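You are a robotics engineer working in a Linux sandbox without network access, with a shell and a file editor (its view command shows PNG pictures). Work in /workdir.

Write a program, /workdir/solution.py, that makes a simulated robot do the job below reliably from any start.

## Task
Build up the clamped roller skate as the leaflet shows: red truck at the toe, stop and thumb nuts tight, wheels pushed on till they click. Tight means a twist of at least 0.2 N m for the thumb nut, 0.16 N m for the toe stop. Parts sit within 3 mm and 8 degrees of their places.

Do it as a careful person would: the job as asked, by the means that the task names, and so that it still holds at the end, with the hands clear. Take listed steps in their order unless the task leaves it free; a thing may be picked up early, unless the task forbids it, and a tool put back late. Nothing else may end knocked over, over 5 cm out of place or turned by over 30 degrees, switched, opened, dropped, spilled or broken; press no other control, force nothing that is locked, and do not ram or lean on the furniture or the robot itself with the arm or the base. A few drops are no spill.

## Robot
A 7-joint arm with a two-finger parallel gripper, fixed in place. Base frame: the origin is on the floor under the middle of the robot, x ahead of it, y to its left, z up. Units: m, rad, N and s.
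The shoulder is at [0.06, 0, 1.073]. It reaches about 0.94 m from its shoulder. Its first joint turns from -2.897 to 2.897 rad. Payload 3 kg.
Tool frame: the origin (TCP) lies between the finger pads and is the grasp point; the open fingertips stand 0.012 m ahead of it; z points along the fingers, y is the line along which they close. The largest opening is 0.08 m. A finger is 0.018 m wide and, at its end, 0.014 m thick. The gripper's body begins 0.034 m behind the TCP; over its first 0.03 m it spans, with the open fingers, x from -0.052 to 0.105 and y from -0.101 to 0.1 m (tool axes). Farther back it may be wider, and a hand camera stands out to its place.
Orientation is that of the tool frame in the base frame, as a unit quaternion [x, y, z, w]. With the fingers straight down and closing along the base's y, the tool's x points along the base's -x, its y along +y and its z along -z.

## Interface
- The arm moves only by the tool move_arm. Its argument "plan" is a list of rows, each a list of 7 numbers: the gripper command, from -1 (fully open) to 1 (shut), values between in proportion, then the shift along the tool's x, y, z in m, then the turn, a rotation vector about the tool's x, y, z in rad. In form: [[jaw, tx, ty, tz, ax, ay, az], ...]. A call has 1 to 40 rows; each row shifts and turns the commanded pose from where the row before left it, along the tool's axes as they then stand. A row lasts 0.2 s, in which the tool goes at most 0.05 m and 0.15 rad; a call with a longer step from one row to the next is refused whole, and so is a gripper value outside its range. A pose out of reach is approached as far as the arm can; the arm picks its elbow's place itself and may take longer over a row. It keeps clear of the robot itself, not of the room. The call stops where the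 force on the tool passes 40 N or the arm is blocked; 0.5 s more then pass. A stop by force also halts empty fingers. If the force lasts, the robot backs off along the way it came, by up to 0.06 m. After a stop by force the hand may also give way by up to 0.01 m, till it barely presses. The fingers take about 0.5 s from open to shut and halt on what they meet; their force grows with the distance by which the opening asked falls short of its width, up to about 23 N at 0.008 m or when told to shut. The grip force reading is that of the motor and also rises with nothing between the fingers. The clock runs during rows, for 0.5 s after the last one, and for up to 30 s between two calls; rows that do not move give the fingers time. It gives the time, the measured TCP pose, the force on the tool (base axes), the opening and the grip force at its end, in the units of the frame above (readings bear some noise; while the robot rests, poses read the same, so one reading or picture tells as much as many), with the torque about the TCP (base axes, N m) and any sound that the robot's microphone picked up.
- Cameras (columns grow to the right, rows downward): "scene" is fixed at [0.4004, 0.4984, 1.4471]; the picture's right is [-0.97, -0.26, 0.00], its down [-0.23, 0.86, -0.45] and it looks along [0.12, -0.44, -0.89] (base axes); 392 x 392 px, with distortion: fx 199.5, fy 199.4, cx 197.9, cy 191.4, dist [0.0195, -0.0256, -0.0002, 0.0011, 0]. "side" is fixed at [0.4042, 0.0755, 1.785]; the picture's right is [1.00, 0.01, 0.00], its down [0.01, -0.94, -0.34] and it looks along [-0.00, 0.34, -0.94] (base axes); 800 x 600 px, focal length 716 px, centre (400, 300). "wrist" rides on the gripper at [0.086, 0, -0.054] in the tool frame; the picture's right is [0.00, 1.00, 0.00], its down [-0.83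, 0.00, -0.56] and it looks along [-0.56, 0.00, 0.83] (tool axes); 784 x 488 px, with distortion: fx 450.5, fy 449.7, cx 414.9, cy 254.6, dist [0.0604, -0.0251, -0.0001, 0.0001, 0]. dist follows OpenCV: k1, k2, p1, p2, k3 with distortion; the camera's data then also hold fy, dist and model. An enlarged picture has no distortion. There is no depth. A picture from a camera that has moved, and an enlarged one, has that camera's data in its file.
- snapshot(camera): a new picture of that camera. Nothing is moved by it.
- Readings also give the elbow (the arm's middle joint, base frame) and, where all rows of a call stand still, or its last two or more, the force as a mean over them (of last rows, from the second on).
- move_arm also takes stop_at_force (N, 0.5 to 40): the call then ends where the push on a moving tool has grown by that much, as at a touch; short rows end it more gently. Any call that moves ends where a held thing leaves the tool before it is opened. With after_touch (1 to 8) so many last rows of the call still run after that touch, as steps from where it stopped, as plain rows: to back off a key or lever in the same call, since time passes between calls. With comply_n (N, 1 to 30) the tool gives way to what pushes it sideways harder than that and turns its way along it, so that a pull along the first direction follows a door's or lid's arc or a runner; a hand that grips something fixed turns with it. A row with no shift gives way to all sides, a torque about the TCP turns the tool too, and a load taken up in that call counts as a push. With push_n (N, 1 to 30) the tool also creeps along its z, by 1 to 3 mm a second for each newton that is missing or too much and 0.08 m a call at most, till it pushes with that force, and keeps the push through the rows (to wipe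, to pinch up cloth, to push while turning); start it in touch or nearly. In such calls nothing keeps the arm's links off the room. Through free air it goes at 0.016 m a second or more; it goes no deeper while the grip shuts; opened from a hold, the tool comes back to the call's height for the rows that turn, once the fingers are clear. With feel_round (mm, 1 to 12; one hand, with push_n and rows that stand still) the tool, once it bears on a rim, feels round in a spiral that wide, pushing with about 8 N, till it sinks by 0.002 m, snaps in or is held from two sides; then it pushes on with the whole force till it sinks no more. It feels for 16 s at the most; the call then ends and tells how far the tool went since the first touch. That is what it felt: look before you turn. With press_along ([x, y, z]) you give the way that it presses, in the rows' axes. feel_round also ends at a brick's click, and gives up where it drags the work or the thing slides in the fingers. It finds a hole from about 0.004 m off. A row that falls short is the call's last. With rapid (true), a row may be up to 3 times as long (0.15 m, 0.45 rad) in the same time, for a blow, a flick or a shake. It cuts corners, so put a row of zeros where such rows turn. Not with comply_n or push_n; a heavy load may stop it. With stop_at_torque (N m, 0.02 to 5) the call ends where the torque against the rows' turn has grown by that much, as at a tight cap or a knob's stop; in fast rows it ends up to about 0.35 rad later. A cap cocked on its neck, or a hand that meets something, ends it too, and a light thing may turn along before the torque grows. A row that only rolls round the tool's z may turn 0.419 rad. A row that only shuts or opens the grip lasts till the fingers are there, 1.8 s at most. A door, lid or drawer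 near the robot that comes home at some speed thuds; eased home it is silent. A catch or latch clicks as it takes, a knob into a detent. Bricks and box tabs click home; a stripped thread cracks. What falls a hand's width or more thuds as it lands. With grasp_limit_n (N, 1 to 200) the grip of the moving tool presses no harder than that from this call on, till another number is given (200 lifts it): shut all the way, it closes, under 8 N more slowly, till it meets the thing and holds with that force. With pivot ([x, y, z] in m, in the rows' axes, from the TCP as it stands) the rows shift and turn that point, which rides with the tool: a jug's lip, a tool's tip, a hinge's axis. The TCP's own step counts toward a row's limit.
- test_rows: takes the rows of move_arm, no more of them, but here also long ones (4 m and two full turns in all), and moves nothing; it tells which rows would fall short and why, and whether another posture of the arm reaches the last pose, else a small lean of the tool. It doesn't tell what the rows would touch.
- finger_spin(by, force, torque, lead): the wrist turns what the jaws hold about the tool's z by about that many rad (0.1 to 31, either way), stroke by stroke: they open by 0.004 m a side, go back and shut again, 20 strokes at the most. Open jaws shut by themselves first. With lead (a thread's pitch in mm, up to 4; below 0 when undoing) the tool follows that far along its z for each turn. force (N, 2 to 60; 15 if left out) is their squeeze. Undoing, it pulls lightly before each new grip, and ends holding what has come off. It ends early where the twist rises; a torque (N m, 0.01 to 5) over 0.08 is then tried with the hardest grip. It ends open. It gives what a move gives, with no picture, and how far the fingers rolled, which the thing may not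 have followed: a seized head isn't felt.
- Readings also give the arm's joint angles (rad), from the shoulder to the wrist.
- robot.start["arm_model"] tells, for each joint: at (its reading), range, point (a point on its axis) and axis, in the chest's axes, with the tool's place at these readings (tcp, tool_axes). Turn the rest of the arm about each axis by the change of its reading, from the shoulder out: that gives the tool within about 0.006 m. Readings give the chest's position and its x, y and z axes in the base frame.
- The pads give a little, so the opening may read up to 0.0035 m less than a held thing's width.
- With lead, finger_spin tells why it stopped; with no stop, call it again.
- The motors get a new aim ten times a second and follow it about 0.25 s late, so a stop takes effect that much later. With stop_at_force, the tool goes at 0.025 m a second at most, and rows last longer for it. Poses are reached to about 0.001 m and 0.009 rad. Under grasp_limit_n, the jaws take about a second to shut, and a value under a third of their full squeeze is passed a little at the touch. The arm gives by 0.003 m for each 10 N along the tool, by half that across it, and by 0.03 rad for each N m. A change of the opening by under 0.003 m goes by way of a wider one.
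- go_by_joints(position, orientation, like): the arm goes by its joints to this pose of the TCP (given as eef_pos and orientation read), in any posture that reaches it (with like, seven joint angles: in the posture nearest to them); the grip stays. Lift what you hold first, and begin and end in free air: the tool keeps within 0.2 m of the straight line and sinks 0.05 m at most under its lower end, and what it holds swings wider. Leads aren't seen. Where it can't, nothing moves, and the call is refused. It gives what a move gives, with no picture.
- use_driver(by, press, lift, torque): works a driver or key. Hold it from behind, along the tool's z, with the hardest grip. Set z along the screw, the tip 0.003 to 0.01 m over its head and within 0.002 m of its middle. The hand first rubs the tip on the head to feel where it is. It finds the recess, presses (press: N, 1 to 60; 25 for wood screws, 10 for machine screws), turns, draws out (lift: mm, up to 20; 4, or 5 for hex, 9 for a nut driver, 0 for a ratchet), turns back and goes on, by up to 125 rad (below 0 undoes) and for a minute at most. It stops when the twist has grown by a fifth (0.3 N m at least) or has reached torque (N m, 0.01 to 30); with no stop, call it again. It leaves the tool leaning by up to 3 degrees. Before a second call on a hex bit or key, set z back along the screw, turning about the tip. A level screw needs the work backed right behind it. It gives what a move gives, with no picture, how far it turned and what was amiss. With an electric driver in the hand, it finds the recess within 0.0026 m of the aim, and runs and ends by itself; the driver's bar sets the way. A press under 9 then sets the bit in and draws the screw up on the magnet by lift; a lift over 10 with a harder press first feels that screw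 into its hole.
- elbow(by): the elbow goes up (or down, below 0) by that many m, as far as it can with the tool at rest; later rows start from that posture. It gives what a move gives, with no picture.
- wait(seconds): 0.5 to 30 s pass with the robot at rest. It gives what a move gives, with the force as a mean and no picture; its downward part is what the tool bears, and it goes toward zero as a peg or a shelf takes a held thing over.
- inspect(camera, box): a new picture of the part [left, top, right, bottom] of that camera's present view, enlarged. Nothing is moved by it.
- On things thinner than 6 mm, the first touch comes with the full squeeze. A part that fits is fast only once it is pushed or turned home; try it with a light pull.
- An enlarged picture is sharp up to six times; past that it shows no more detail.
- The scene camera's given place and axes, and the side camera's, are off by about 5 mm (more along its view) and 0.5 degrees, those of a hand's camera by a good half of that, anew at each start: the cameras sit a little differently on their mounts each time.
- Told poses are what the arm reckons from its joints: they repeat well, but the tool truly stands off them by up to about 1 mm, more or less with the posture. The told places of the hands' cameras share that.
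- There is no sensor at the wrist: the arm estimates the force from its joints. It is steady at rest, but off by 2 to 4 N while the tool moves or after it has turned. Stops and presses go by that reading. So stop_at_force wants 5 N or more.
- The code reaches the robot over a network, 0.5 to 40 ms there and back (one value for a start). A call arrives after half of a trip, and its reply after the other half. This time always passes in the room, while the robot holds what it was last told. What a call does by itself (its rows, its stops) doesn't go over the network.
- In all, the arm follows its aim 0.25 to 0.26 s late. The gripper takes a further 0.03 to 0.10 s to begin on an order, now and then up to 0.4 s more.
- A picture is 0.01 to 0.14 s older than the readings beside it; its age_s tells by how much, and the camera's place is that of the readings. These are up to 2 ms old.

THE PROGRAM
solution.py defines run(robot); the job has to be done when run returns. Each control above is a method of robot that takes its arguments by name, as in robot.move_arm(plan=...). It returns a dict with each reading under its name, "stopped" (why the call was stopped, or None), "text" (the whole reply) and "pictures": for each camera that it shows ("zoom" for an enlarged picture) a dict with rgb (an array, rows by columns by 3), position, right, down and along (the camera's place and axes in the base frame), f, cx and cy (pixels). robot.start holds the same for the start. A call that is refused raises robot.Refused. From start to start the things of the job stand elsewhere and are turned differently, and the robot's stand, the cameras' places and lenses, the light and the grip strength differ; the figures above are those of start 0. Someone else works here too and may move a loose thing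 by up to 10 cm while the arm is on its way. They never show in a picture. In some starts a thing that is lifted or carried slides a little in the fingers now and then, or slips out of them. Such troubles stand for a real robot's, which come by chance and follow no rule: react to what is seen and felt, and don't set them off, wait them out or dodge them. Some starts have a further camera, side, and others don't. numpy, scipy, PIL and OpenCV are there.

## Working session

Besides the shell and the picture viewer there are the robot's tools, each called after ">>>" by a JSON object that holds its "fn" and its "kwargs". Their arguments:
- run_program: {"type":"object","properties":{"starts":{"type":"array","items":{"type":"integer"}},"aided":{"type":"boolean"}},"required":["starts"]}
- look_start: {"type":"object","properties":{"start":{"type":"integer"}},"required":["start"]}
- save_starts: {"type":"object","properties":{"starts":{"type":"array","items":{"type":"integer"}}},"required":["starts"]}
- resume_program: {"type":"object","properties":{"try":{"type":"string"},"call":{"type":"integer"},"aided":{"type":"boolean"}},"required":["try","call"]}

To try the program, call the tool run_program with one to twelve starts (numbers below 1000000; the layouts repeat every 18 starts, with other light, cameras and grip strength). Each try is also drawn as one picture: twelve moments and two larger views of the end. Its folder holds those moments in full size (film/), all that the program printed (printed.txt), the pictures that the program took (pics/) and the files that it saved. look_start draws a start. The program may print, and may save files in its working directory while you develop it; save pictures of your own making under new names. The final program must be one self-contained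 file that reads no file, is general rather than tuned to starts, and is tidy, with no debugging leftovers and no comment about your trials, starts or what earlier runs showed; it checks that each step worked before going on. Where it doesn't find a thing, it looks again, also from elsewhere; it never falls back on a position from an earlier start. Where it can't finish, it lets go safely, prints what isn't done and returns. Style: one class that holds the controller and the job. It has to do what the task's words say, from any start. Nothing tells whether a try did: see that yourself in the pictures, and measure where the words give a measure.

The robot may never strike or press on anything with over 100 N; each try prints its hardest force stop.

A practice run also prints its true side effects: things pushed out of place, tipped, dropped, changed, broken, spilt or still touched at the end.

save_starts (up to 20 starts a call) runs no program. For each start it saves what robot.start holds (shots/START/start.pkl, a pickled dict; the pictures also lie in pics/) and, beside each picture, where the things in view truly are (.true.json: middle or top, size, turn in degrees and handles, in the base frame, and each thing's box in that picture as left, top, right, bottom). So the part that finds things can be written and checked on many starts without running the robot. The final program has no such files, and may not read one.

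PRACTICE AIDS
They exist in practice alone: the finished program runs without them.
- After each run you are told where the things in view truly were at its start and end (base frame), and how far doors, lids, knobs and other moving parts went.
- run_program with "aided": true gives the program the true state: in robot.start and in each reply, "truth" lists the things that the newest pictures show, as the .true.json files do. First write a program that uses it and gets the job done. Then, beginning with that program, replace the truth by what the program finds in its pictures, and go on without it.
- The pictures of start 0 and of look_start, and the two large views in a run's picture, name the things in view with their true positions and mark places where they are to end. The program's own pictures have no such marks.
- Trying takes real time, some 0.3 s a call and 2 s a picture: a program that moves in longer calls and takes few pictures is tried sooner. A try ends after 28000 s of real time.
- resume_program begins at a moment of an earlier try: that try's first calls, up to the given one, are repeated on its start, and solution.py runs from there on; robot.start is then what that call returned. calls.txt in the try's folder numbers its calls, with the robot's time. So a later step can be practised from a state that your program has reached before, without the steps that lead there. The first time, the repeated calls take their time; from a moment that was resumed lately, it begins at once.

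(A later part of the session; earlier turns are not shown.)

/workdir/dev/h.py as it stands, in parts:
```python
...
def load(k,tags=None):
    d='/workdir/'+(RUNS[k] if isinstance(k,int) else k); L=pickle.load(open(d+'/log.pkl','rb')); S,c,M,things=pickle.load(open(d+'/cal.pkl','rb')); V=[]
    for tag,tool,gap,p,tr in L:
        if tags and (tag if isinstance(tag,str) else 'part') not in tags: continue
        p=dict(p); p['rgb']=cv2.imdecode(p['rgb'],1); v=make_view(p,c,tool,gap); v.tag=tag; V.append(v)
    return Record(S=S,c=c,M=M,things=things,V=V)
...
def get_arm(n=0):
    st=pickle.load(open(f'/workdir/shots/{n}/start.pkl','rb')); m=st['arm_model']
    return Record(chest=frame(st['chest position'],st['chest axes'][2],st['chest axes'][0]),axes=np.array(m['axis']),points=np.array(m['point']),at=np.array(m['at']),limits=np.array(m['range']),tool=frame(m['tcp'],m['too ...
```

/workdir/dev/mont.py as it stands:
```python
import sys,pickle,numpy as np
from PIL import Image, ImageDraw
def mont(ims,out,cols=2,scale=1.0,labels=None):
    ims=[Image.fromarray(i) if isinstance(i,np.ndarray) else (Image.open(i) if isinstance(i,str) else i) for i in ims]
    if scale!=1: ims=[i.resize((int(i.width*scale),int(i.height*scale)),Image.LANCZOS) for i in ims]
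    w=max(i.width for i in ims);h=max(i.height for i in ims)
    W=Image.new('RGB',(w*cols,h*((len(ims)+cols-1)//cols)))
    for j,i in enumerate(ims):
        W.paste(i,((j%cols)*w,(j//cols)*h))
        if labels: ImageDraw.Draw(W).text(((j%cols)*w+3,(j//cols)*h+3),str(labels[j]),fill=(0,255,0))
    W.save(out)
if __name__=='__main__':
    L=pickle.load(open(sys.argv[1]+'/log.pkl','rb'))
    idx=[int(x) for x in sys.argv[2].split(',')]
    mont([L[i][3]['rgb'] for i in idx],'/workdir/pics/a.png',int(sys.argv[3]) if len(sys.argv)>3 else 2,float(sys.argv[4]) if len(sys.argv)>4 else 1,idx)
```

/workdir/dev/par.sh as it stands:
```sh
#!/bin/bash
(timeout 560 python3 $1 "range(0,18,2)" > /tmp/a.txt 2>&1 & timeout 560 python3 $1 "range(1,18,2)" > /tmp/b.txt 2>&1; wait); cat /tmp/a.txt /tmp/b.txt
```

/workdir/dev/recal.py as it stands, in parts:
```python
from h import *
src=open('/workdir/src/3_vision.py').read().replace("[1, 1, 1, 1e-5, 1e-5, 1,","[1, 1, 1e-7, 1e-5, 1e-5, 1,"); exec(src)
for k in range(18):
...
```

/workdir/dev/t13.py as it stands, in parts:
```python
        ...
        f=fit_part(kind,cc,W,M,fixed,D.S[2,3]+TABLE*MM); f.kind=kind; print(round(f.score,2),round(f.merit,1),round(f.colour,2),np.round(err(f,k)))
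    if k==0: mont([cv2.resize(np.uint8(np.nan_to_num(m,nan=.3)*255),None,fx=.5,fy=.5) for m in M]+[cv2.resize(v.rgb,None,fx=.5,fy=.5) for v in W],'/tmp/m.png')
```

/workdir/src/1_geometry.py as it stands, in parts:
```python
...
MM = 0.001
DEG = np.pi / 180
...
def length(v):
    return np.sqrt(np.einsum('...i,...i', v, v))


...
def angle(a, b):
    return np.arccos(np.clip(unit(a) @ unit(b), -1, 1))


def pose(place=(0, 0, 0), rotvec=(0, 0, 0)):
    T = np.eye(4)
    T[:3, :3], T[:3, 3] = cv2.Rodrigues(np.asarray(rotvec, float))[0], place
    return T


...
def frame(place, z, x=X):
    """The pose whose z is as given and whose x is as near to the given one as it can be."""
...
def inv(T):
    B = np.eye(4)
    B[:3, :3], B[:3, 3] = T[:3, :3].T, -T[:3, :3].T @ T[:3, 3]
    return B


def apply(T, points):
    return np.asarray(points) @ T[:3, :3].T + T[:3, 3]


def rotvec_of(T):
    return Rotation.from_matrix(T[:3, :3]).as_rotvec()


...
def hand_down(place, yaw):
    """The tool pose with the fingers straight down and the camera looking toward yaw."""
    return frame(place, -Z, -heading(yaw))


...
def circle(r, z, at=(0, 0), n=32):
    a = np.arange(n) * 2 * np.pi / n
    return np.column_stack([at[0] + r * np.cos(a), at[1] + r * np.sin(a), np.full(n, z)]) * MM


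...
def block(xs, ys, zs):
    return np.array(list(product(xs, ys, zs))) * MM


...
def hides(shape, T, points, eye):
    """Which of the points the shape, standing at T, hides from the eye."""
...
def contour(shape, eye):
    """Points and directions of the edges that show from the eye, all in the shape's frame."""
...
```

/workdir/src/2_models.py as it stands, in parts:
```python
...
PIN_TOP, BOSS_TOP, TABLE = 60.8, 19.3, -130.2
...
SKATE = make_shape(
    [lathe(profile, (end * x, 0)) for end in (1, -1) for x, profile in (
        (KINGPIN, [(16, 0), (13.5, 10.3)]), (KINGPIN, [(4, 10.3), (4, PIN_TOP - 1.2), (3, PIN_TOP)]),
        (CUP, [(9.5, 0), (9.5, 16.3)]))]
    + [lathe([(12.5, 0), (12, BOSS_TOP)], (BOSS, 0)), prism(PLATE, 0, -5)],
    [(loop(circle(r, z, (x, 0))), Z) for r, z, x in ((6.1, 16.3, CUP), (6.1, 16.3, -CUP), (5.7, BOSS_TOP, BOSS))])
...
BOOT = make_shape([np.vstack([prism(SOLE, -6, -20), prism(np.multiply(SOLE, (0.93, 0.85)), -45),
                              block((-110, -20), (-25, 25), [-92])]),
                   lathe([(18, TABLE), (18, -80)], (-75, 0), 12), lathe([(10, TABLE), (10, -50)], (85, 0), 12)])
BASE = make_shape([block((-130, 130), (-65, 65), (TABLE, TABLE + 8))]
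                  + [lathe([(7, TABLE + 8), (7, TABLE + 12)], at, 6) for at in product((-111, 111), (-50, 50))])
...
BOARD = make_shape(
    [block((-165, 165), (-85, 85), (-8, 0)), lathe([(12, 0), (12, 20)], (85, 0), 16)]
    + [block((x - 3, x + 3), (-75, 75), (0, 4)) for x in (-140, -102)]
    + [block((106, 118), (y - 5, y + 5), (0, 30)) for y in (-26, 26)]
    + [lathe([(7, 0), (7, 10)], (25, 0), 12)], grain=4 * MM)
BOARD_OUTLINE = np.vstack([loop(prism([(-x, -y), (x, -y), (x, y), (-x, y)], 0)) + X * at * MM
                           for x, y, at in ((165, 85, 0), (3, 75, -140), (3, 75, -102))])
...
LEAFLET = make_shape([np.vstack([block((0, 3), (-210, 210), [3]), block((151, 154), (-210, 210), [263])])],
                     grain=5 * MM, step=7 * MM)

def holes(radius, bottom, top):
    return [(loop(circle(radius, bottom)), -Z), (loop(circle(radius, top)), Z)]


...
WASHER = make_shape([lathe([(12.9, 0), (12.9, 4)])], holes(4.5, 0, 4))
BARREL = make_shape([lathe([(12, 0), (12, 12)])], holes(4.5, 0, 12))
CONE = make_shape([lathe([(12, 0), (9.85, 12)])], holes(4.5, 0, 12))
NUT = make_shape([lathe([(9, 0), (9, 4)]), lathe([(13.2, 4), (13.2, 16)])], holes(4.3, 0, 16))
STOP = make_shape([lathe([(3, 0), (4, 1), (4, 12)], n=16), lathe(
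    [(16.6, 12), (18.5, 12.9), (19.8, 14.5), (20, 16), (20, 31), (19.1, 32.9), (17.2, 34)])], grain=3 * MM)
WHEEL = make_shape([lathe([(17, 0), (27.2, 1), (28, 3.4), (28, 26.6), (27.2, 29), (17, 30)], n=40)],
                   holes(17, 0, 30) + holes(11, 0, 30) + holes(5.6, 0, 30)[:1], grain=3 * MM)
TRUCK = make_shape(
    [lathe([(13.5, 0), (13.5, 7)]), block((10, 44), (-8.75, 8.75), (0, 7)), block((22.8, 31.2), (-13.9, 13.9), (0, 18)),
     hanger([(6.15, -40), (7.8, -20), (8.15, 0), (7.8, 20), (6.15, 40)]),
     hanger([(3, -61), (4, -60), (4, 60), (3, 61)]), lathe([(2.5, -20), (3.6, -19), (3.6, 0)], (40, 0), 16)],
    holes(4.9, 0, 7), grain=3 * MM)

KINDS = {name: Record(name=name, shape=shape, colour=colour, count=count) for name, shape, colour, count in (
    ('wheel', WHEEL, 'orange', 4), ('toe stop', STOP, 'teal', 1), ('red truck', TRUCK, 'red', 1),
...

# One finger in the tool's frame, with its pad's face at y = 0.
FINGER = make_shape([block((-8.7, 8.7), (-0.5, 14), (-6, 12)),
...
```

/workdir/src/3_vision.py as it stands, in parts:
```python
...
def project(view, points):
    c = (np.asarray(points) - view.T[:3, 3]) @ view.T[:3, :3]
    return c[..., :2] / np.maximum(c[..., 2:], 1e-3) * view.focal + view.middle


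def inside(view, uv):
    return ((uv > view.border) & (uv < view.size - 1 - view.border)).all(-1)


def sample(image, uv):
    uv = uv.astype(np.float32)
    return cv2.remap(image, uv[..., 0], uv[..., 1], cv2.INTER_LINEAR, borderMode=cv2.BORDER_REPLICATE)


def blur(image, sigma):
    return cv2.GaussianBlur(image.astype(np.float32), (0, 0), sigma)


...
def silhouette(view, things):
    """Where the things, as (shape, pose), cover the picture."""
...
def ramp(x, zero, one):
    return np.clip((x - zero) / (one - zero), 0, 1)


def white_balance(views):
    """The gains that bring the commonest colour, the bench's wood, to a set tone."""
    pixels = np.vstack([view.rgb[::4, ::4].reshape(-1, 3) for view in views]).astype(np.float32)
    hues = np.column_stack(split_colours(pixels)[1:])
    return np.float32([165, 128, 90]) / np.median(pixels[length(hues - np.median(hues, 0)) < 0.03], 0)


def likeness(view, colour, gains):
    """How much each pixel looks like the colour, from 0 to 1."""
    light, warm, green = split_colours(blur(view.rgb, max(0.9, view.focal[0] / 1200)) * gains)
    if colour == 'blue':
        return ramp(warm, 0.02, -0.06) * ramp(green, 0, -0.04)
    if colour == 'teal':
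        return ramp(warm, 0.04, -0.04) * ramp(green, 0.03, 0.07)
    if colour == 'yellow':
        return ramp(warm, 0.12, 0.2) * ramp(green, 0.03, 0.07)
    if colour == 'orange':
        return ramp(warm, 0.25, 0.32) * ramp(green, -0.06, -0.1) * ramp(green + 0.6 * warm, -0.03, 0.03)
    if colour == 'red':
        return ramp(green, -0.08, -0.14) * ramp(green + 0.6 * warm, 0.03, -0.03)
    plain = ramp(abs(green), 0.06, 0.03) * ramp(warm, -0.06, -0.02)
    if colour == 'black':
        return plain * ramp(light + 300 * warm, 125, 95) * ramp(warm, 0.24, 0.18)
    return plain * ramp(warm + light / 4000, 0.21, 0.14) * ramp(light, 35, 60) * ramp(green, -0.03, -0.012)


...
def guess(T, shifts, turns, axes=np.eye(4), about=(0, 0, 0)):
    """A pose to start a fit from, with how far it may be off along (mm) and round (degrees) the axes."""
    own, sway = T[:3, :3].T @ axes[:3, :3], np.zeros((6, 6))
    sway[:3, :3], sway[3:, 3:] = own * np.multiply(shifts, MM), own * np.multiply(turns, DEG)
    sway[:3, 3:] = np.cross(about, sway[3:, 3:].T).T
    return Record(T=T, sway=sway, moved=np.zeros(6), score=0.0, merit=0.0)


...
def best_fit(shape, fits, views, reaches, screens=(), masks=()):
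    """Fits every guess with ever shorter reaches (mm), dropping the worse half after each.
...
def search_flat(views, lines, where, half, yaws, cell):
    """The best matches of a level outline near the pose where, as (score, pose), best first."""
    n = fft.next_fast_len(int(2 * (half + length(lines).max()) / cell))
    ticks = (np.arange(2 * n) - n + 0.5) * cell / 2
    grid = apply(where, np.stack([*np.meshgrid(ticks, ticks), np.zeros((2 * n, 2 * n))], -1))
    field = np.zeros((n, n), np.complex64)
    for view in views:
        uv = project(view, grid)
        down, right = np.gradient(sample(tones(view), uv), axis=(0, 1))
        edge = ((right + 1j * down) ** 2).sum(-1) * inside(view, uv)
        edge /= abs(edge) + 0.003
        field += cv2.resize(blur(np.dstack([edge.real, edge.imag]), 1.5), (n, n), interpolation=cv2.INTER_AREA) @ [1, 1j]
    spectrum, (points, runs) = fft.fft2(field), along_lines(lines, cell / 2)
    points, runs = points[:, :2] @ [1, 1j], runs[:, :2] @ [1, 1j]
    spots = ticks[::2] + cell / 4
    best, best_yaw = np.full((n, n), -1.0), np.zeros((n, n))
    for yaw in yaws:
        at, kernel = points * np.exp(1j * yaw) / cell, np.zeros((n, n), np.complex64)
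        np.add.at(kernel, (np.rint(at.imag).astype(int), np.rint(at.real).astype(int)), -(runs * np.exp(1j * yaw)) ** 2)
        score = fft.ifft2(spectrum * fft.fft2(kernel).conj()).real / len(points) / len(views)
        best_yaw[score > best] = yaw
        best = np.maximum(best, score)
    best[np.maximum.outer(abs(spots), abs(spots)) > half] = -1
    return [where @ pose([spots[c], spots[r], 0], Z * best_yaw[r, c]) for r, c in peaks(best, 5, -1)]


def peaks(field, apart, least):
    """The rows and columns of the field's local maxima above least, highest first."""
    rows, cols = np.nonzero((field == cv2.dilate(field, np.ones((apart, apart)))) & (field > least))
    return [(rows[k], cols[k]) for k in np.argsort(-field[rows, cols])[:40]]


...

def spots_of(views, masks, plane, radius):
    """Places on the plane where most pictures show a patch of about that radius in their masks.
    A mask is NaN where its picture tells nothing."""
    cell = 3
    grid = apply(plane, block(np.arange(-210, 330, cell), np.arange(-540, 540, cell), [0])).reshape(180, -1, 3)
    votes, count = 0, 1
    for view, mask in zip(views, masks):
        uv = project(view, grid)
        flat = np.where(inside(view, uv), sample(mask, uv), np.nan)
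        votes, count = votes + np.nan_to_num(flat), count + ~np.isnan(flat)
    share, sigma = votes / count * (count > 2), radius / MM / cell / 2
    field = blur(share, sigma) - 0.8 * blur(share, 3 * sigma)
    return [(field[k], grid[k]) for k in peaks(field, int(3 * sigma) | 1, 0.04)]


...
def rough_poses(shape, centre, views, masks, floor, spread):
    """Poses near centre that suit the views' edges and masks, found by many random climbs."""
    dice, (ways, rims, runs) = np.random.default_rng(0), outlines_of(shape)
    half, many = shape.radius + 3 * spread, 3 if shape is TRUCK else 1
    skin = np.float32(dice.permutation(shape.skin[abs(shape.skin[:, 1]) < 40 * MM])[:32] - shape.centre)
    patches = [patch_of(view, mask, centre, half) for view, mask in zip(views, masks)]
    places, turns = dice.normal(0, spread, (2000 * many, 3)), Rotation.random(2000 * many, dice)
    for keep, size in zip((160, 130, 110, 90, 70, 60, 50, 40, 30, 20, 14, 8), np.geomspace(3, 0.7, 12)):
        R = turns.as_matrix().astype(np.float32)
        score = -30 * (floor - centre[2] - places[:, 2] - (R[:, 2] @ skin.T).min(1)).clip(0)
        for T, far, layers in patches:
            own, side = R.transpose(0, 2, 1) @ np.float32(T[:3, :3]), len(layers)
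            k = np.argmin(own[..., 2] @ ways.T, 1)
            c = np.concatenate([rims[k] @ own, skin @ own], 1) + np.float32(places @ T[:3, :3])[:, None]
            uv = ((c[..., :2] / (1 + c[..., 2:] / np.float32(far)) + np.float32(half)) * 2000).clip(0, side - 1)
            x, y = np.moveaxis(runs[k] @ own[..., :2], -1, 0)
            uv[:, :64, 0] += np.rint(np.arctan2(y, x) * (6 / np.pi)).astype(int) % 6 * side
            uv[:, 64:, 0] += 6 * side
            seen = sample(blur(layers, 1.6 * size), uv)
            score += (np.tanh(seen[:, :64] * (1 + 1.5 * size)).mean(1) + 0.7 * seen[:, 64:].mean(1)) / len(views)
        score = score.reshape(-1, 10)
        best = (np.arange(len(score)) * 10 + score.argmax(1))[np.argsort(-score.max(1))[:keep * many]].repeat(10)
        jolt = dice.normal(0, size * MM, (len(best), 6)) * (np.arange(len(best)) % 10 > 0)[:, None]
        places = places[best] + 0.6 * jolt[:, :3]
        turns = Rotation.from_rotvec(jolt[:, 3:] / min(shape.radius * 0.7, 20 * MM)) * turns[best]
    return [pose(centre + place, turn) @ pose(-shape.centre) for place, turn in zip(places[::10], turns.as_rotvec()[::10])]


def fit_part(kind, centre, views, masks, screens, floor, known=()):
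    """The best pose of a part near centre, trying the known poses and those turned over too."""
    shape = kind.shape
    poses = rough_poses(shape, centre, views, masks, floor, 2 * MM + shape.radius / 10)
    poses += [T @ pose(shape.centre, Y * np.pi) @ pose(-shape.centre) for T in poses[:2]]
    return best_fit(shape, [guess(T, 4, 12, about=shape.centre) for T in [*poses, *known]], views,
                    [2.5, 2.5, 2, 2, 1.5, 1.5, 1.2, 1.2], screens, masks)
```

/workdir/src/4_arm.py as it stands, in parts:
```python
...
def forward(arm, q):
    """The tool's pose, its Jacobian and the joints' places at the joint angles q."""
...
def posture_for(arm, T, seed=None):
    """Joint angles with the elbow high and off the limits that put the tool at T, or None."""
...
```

```bash
cd /workdir; python3 - <<'E'
import sys; sys.path.insert(0,'dev')
from h import *
a=get_arm(); print(a.points,a.axes,a.limits,a.at,a.tool,a.chest)
T,J,P=forward(a,np.array([0,.3,0,1.9,0,1,0])); print(T[:3,3],P)
for n in 'SKATE BOOT BASE BOARD LEAFLET WHEEL TRUCK NUT STOP'.split(): print(n,len(globals()[n].skin))
st=pickle.load(open('shots/0/start.pkl','rb')); print(st.keys())
t=time.time(); [posture_for(a,hand_down([.6,.1,.8],y)) for y in np.arange(0,6.28,.26)]; print((time.time()-t)/25)
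E
sed -n 71,200p runs/008_start0/printed.txt | cut -c1-420 | grep -i -E "turned|rolled|spin|twist" | head; cat runs/008_start0/pics/*zoom.json | head -c 900
```

```text
[[ 0.06   0.     0.   ]
 [ 0.06   0.     0.   ]
 [-0.098 -0.023  0.273]
 [-0.028 -0.012  0.314]
 [ 0.349  0.047  0.223]
 [ 0.349  0.047  0.223]
 [ 0.436  0.06   0.116]] [[ 0.     0.     1.   ]
 [-0.144  0.99   0.   ]
 [-0.501 -0.073  0.862]
 [-0.155  0.988 -0.006]
 [ 0.891  0.137 -0.432]
 [-0.152  0.988  0.   ]
 [ 0.     0.    -1.   ]] [[-2.862  2.862]
 [-1.728  1.728]
 [-2.862  2.862]
 [ 0.105  3.037]
 [-2.862  2.862]
 [-0.576  3.124]
 [-3.648  2.077]] [ 0.145 -0.531  0.012  2.549  0.007  1.123  0.152] [[-1.    -0.     0.     0.436]
 [-0.     1.     0.     0.06 ]
 [-0.     0.    -1.     0.016]
 [ 0.     0.     0.     1.   ]] [[ 1.     0.     0.     0.   ]
 [ 0.     1.     0.    -0.   ]
 [ 0.     0.     1.     1.073]
 [ 0.     0.     0.     1.   ]]
[0.667 0.    0.98 ] [[ 0.06   0.     1.073]
 [ 0.06   0.     1.073]
 [ 0.154 -0.     1.375]
 [ 0.232  0.     1.351]
 [ 0.591  0.     1.192]
 [ 0.591  0.     1.192]
 [ 0.673 -0.     1.08 ]]
SKATE 4161
BOOT 11176
BASE 8234
BOARD 14214
LEAFLET 4331
WHEEL 1186
TRUCK 1372
NUT 293
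STOP 663
dict_keys(['stopped', 'text', 'time_s', 'eef_pos', 'orientation', 'contact_force', 'moment', 'finger_gap', 'grip_force', 'joint angles', 'elbow', 'chest position', 'chest axes', 'pictures', 'arm_model'])
0.0031827259063720702
['mean force: [3.26, -4.65, 4.52]', 'stops so far: 3, the hardest at 81 N', 'fingers rolled: 17.628', 'strokes: 7'] None [0.522, 0.4116, 0.9403] 0.0396 165.2 1.868
['mean force: [3.86, -2.03, 3.2]', 'stops so far: 3, the hardest at 81 N', 'fingers rolled: 15.533', 'strokes: 6'] None [0.5215, 0.4122, 0.9376] 0.0404 224.9 1.724
['mean force: [-2.28, 0.37, -2.15]', 'stops so far: 3, the hardest at 81 N', 'fingers rolled: 8.046', 'strokes: 6', 'stopped: the twist at the wrist rose to the torque asked for'] the twist at the wrist rose to the torque asked for [0.5219, 0.412, 0.9363] 0.0402 280.6 -0.543
['mean force: [-2.21, 2.41, -2.25]', 'stops so far: 3, the hardest at 81 N', 'fingers rolled: 3.176', 'strokes: 4', 'stopped: the twist at the wrist rose to the torque asked for'] the twist at the wrist rose to the torque asked for [0.5217, 0.4113, 0.9366] 0.0402 307.9 -0.515
{"position": [0.2896, 0.2396, 1.1044], "right": [-0.7066, 0.7076, -0.0019], "down": [0.5854, 0.5861, 0.56], "along": [0.3974, 0.3947, -0.8284], "f": 1182.3, "cx": 777.2, "cy": -116.9, "age_s": 0.047}{"position": [0.2896, 0.2396, 1.1044], "right": [-0.7066, 0.7076, -0.0019], "down": [0.5854, 0.5861, 0.56], "along": [0.3974, 0.3947, -0.8284], "f": 1182.3, "cx": 6.3, "cy": -116.9, "age_s": 0.041}{"position": [0.2896, 0.2396, 1.1044], "right": [-0.7066, 0.7076, -0.002], "down": [0.5854, 0.5861, 0.56], "along": [0.3974, 0.3946, -0.8284], "f": 1182.3, "cx": 777.2, "cy": -116.9, "age_s": 0.032}{"position": [0.2896, 0.2396, 1.1044], "right": [-0.7066, 0.7077, -0.002], "down": [0.5854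, 0.5861, 0.56], "along": [0.3975, 0.3946, -0.8284], "f": 1182.3, "cx": 6.3, "cy": -116.9, "age_s": 0.036}{"position": [0.2896, 0.2396, 1.1044], "right": [-0.7066, 0.7076, -0.002], "down": [0.5854, 0.5861, 0.56], "al
```

```bash
cd /workdir; python3 - <<'E'
s=open('src/3_vision.py').read()
s=s.replace('"""The best matches of a level outline near the pose where, as (score, pose), best first."""','"""The poses near where at which a level outline matches the views best, best first."""')
s=s.replace("    return [(field[k], grid[k]) for k in peaks(field, int(3 * sigma) | 1, 0.04)]","    return [grid[k] for k in peaks(field, int(3 * sigma) | 1, max(0.04, field.max() / 4))]")
s=s.replace('''def spots_of(views''','''def mask_of(kind, view, gains, screens):
    """Where the picture has the part's colour. It is NaN where it tells nothing: over the screens,
    and for a part without a hue over anything wide that looks the same."""
    mask, unknown = likeness(view, kind.colour, gains), silhouette(view, [*view.screens, *screens])
    if kind.colour in ('black', 'metal'):
        wide = np.ones((int(view.focal[0] / 9),) * 2)
        unknown |= cv2.morphologyEx(np.uint8(blur(mask, 4) > 0.4), cv2.MORPH_OPEN, wide)
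    mask[cv2.dilate(unknown, np.ones((5, 5))) > 0] = np.nan
    return mask


def spots_of(views''')
s=s.replace('''    """Places on the plane where most pictures show a patch of about that radius in their masks.
    A mask is NaN where its picture tells nothing."""''','''    """Places on the plane where most pictures show a patch of about that radius in their masks."""''')
s+='''

def middle_of(part):
    return apply(part.T, part.kind.shape.centre)


def find_parts(kind, count, views, masks, screens, floor, known, spots):
    """Up to count parts of a kind, sought first in the known poses and then at the spots."""
    shape, parts = kind.shape, []
    for T, centre in [(T, apply(T, shape.centre)) for T in known] + [(None, spot) for spot in spots]:
        sure = [middle_of(part) for part in parts if part.score > kind.sure]
        if len(sure) >= count:
            break
        showing = [(view, mask) for view, mask in zip(views, masks) if inside(view, project(view, centre))
                   and np.isfinite(sample(mask, project(view, centre)[None, None]))]
        if len(showing) < 2 or any(length(centre - other) < shape.radius for other in sure):
            continue
        near, own = zip(*sorted(showing, key=lambda pair: length(pair[0].T[:3, 3] - centre))[:3])
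        fit = (fit_part(kind, centre, near, own, screens, floor) if T is None else
               best_fit(shape, [guess(T, 1.5, 2)], near, [3, 2, 1.5, 1.2], screens, own))
        part = Record(kind=kind, T=fit.T, score=fit.score)
        twins = [other for other in parts if length(middle_of(other) - middle_of(part)) < shape.radius]
        if fit.score > 0.2 and fit.colour > 0.4 and all(other.score < fit.score for other in twins):
            parts = [other for other in parts if not any(other is twin for twin in twins)] + [part]
    return sorted(parts, key=lambda part: -part.score)[:count]


def find_furniture(views, skate):
    """The poses of the left and the right parts board and of the leaflet."""
    screens, found = [(BOOT, skate), (SKATE, skate)], []
    for side in (1, -1):
        where = skate @ pose(np.array([0, side * 205, TABLE + 8]) * MM)
        poses = search_flat(views, BOARD_OUTLINE, where, 0.08, np.arange(-30, 31, 1.5) * DEG, 2.5 * MM)
        found.append(best_fit(BOARD, [guess(T, (5, 5, 0.3), (0, 0, 2)) for T in poses[:3]], views, [5, 3, 2, 2], screens))
    where = skate @ pose(np.array([230, 0, TABLE + 3]) * MM)
    poses = search_flat(views, block([0], (-210, 210), [0])[None], where, 0.1, np.arange(-20, 21) * DEG, 2.5 * MM)
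    fits = [guess(T @ pose([0, y * MM, -3 * MM]), (5, 20, 0.5), (0, 0, 2)) for T in poses[:3] for y in range(-60, 61, 20)]
    return [*found, best_fit(LEAFLET, fits, views, [15, 10, 6, 4, 3, 2], screens)]


def homes_of(shape, boards):
    """The poses in which the boards hold parts of that shape."""
    homes = []
    for board, inward in zip(boards, (-1, 1)):
        if shape is WASHER:
            homes += [board @ pose(place) for place in block([25], (0, 55 * inward), [10])]
        if shape is WHEEL:
            homes += [board @ frame(place + Y * inward * 15 * MM, -inward * Y) for place in block([-121], (-40, 40), [28])]
        if shape is TRUCK:
            homes += [board @ pose(np.array([85, 0, 20]) * MM)]
    return homes
'''
open('src/3_vision.py','w').write(s)
s=open('src/2_models.py').read()
i=s.index('KINDS = {'); j=s.index('# One finger')
s=s[:i]+'''# In the order in which they are sought. band is the stretch of the axis along which the pads hold a
# part, width its width there, and sure the score above which a fit of it needs no rival.
KINDS = {name: Record(name=name, shape=shape, colour=colour, count=count, sure=sure,
                      band=np.multiply(band, MM), width=width * MM)
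         for name, shape, colour, count, sure, band, width in (
             ('wheel', WHEEL, 'orange', 4, 0.5, (3, 27), 56),
             ('toe stop', STOP, 'teal', 1, 0.5, (15, 32), 40),
             ('red truck', TRUCK, 'red', 1, 0.42, (0, 7), 27),
             ('blue cushion', BARREL, 'blue', 2, 0.5, (0, 12), 24),
             ('yellow cushion', CONE, 'yellow', 2, 0.5, (0, 8), 24),
             ('thumb nut', NUT, 'black', 2, 0.5, (4, 16), 26.4),
             ('silver truck', TRUCK, 'metal', 1, 0.42, (0, 7), 27),
             ('washer', WASHER, 'metal', 4, 0.55, (0, 4), 25.8))}

'''+s[j:]
open('src/2_models.py','w').write(s)
E
cat > dev/surv.py <<'E'
from h import *
FU=pickle.load(open('/workdir/dev/furn.pkl','rb')); G=pickle.load(open('/workdir/dev/truth.pkl','rb'))
NAME={'washer':'washer','blue':'blue cushion','yellow':'yellow cushion','nut':'thumb nut','red':'red truck','silver':'silver truck','wheel':'wheel'}
def masks_for(kind,views,gains,screens,S): return [mask_of(kind,v,gains,screens) for v in views]
def survey(V,S,fixed,boards):
    gains=white_balance(V); found=[]; floor=S[2,3]+TABLE*MM
    for kind in KINDS.values():
        scr=fixed+[(p.kind.shape,p.T) for p in found]
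        masks=masks_for(kind,V,gains,scr,S); sh=kind.shape; size=min(sh.radius,32*MM)
        spots=spots_of(V,masks,S@pose(Z*(TABLE*MM+.8*size)),size)
        found+=find_parts(kind,kind.count,V,masks,scr,floor,homes_of(sh,boards),spots[:kind.count+4])
    return found
def err(f,k):
    sh=f.kind.shape; best=None
    for kd,T,sc,t in G[k]:
        if NAME[kd]!=f.kind.name: continue
        d=length(apply(T,sh.centre)-apply(f.T,sh.centre))*1000
        a=length(rotvec_of(inv(T)@f.T)) if sh is TRUCK else angle(T[:3,2],f.T[:3,2])
        if sh is WASHER or sh is BARREL or sh is WHEEL: a=min(a,np.pi-a)
        if best is None or d<best[0]: best=(d,a/DEG)
    return best or (-1,-1)
if __name__=='__main__':
  for k in eval(sys.argv[1]):
    D=load(k,['survey']); t=time.time()
    fixed=[(BOOT,D.S),(SKATE,D.S),(LEAFLET,FU[k][2])]
    R=survey(D.V,D.S,fixed,FU[k][:2]); s=f'{k} {time.time()-t:.0f}s n={len(R)}'
    for f in R:
        d,a=err(f,k)
        if d>4 or a>15 or f.score<.35: s+=f" | {f.kind.name[:6]} s{f.score:.2f} e{d:.0f}/{a:.0f}"
        if d<0: s+=f" (stop {angle(f.T[:3,2],Z)/DEG:.0f} z{(f.T[2,3]-.74)*1000:.0f})"
    print(s,flush=True); pickle.dump([(f.kind.name,f.T) for f in R],open(f'/workdir/dev/surv{k}.pkl','wb'))
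E
bash dev/par.sh dev/surv.py
```

```text
0 7s n=17 (stop 86 z16) | thumb  s0.56 e5/179
2 8s n=17 (stop 6 z7) | thumb  s0.60 e3/177
4 11s n=17 (stop 11 z-1) | silver s0.58 e2/25
6 5s n=17 (stop 94 z22)
8 10s n=17 (stop 8 z-0) | washer s0.47 e201/72 | washer s0.38 e179/71
10 8s n=17 (stop 87 z15)
12 6s n=17 (stop 7 z0)
14 6s n=17 (stop 6 z-0)
16 4s n=17 (stop 7 z-0)
1 9s n=17 (stop 9 z9)
3 15s n=17 (stop 88 z24)
5 7s n=17 (stop 6 z-0)
7 7s n=17 (stop 9 z-1)
9 15s n=17 (stop 6 z-1) | silver s0.39 e33/169
11 8s n=17 (stop 4 z-15)
13 6s n=17 (stop 8 z8)
15 13s n=17 (stop 7 z-0) | silver s0.34 e1/2
17 9s n=17 (stop 7 z-1)
```

```bash
cd /workdir; cat > dev/t14.py <<'E'
from surv import *
ims=[]
for k in (1,2,4,5,8,11,13,17):
    D=load(k,['survey']); T=[T for n,T in pickle.load(open(f'dev/surv{k}.pkl','rb')) if n=='toe stop'][0]; c=apply(T,STOP.centre)
    W=[v for v in D.V if inside(v,project(v,c))]; W=sorted(W,key=lambda v:-angle(v.T[:3,3]-c,Z))
    W=[v for v in W if not hides(BOOT,D.S,c[None],v.T[:3,3])[0]]; W=(W[:2]+W[-1:])
    for v in W:
        u=project(v,c); r=int(2*STOP.radius*v.focal[0]/length(v.T[:3,3]-c))
        im=cv2.resize(cv2.getRectSubPix(v.rgb,(2*r,2*r),(float(u[0]),float(u[1]))),(240,240),interpolation=cv2.INTER_CUBIC)
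        P,_=contour(STOP,apply(inv(T),v.T[:3,3]))
        for p in (project(v,apply(T,P))-u)*120/r+119.5: cv2.circle(im,(int(p[0]),int(p[1])),1,(255,0,0),-1)
        cv2.putText(im,f'{k}',(3,14),0,.5,(255,255,0),1); ims.append(im)
mont(ims,'/tmp/m.png',6)
E
python3 dev/t14.py
```

```text
(no output)
```

View /tmp/m.png

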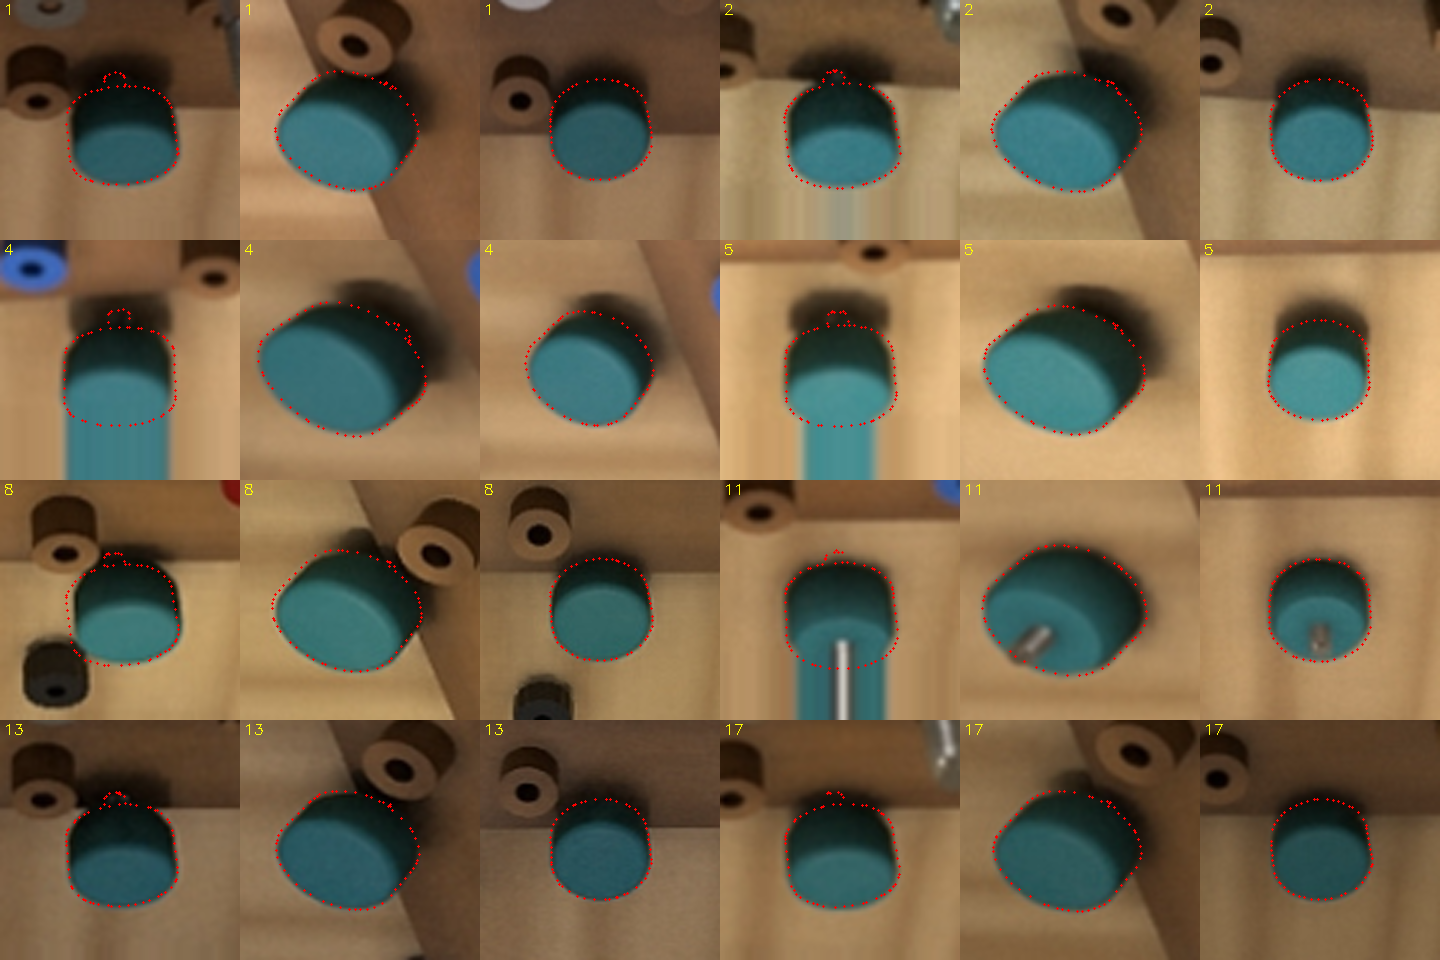

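```bash
cd /workdir; python3 - <<'E'
s=open('src/2_models.py').read()
s=s.replace("""(19.1, 32.9), (17.2, 34)])], grain=3 * MM)""","""(19.1, 32.9), (17.2, 34)])],
    holes(18.5, 12.9, 33.25), grain=3 * MM)""")
s=s.replace("def holes(radius, bottom, top):","def rims(radius, bottom, top):").replace("holes(","rims(")
open('src/2_models.py','w').write(s)
s=open('src/3_vision.py').read()
s=s.replace("""    poses += [T @ pose(shape.centre, Y * np.pi) @ pose(-shape.centre) for T in poses[:2]]
    return best_fit(shape, [guess(T, 4, 12, about=shape.centre) for T in [*poses, *known]], views,""",
"""    poses += [*known, *(T @ pose(Z * kind.band.sum(), Y * np.pi) for T in poses[:2])]
    poses = [T for T in poses if apply(T, shape.corners)[:, 2].min() > floor - 6 * MM] or poses
    return best_fit(shape, [guess(T, 4, 12, about=shape.centre) for T in poses], views,""")
s=s.replace("(ways, rims, runs)","(ways, edges, runs)").replace("rims[k] @ own","edges[k] @ own")
open('src/3_vision.py','w').write(s)
E
cat > dev/t15.py <<'E'
from surv import *
ims=[]
for k,vs in ((8,(1,3)),(9,(0,5))):
    D=load(k,['survey']); gains=white_balance(D.V)
    for i in vs:
        v=D.V[i]; m=mask_of(KINDS['washer'],v,gains,[]); o=np.dstack([np.uint8(np.nan_to_num(m)*255)]*3); o[np.isnan(m)]=(0,0,120); ims+=[v.rgb,o]
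mont(ims,'/tmp/m.png',4,.5)
E
python3 dev/t15.py
```

```text
(no output)
```

View /tmp/m.png

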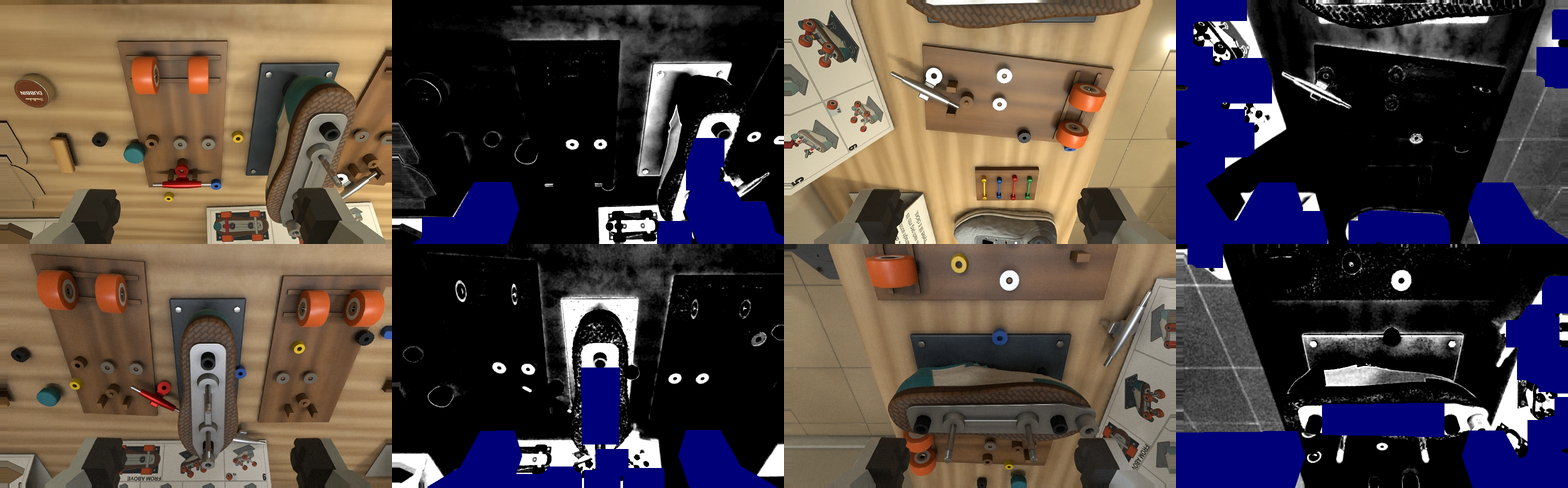

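```bash
cd /workdir; python3 - <<'E'
s=open('src/3_vision.py').read()
i=s.index('def mask_of('); j=s.index('def spots_of(')
s=s[:i]+'''def mask_of(kind, view, gains, screens):
    """Where the picture has the part's colour. It is NaN over the screens."""
    mask = likeness(view, kind.colour, gains)
    mask[cv2.dilate(silhouette(view, [*view.screens, *screens]), np.ones((5, 5))) > 0] = np.nan
    return mask


'''+s[j:]
s=s.replace("""    return plain * ramp(warm + light / 4000, 0.21, 0.14) * ramp(light, 35, 60) * ramp(green, -0.03, -0.012)""",
"""    grey = plain * ramp(warm + light / 4000, 0.21, 0.14) * ramp(light, 35, 60) * ramp(green, -0.03, -0.012)
    return np.maximum(grey, ramp(view.rgb.min(2).astype(np.float32), 215, 235))""")
open('src/3_vision.py','w').write(s)
s=open('dev/surv.py').read()
s=s.replace("mask_of(kind,v,gains,screens) for","mask_of(kind,v,gains,screens+[(BASE,S)]*(kind.colour in('black','metal'))) for")
open('dev/surv.py','w').write(s)
E
bash dev/par.sh dev/surv.py
```

```text
0 10s n=17 (stop 92 z19)
2 11s n=17 (stop 4 z6)
4 8s n=17 (stop 4 z-3) | silver s0.58 e2/25
6 6s n=17 (stop 94 z22)
8 9s n=17 (stop 4 z-2)
10 10s n=17 (stop 89 z17)
12 7s n=17 (stop 4 z-1)
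14 8s n=17 (stop 4 z-2)
16 5s n=17 (stop 4 z-2)
1 12s n=17 (stop 5 z8)
3 15s n=17 (stop 90 z25)
5 9s n=17 (stop 5 z-1)
7 9s n=17 (stop 4 z-2)
9 16s n=17 (stop 4 z-2)
11 11s n=17 (stop 175 z32)
13 7s n=17 (stop 5 z7)
15 8s n=17 (stop 5 z-2)
17 10s n=17 (stop 4 z-2)
```

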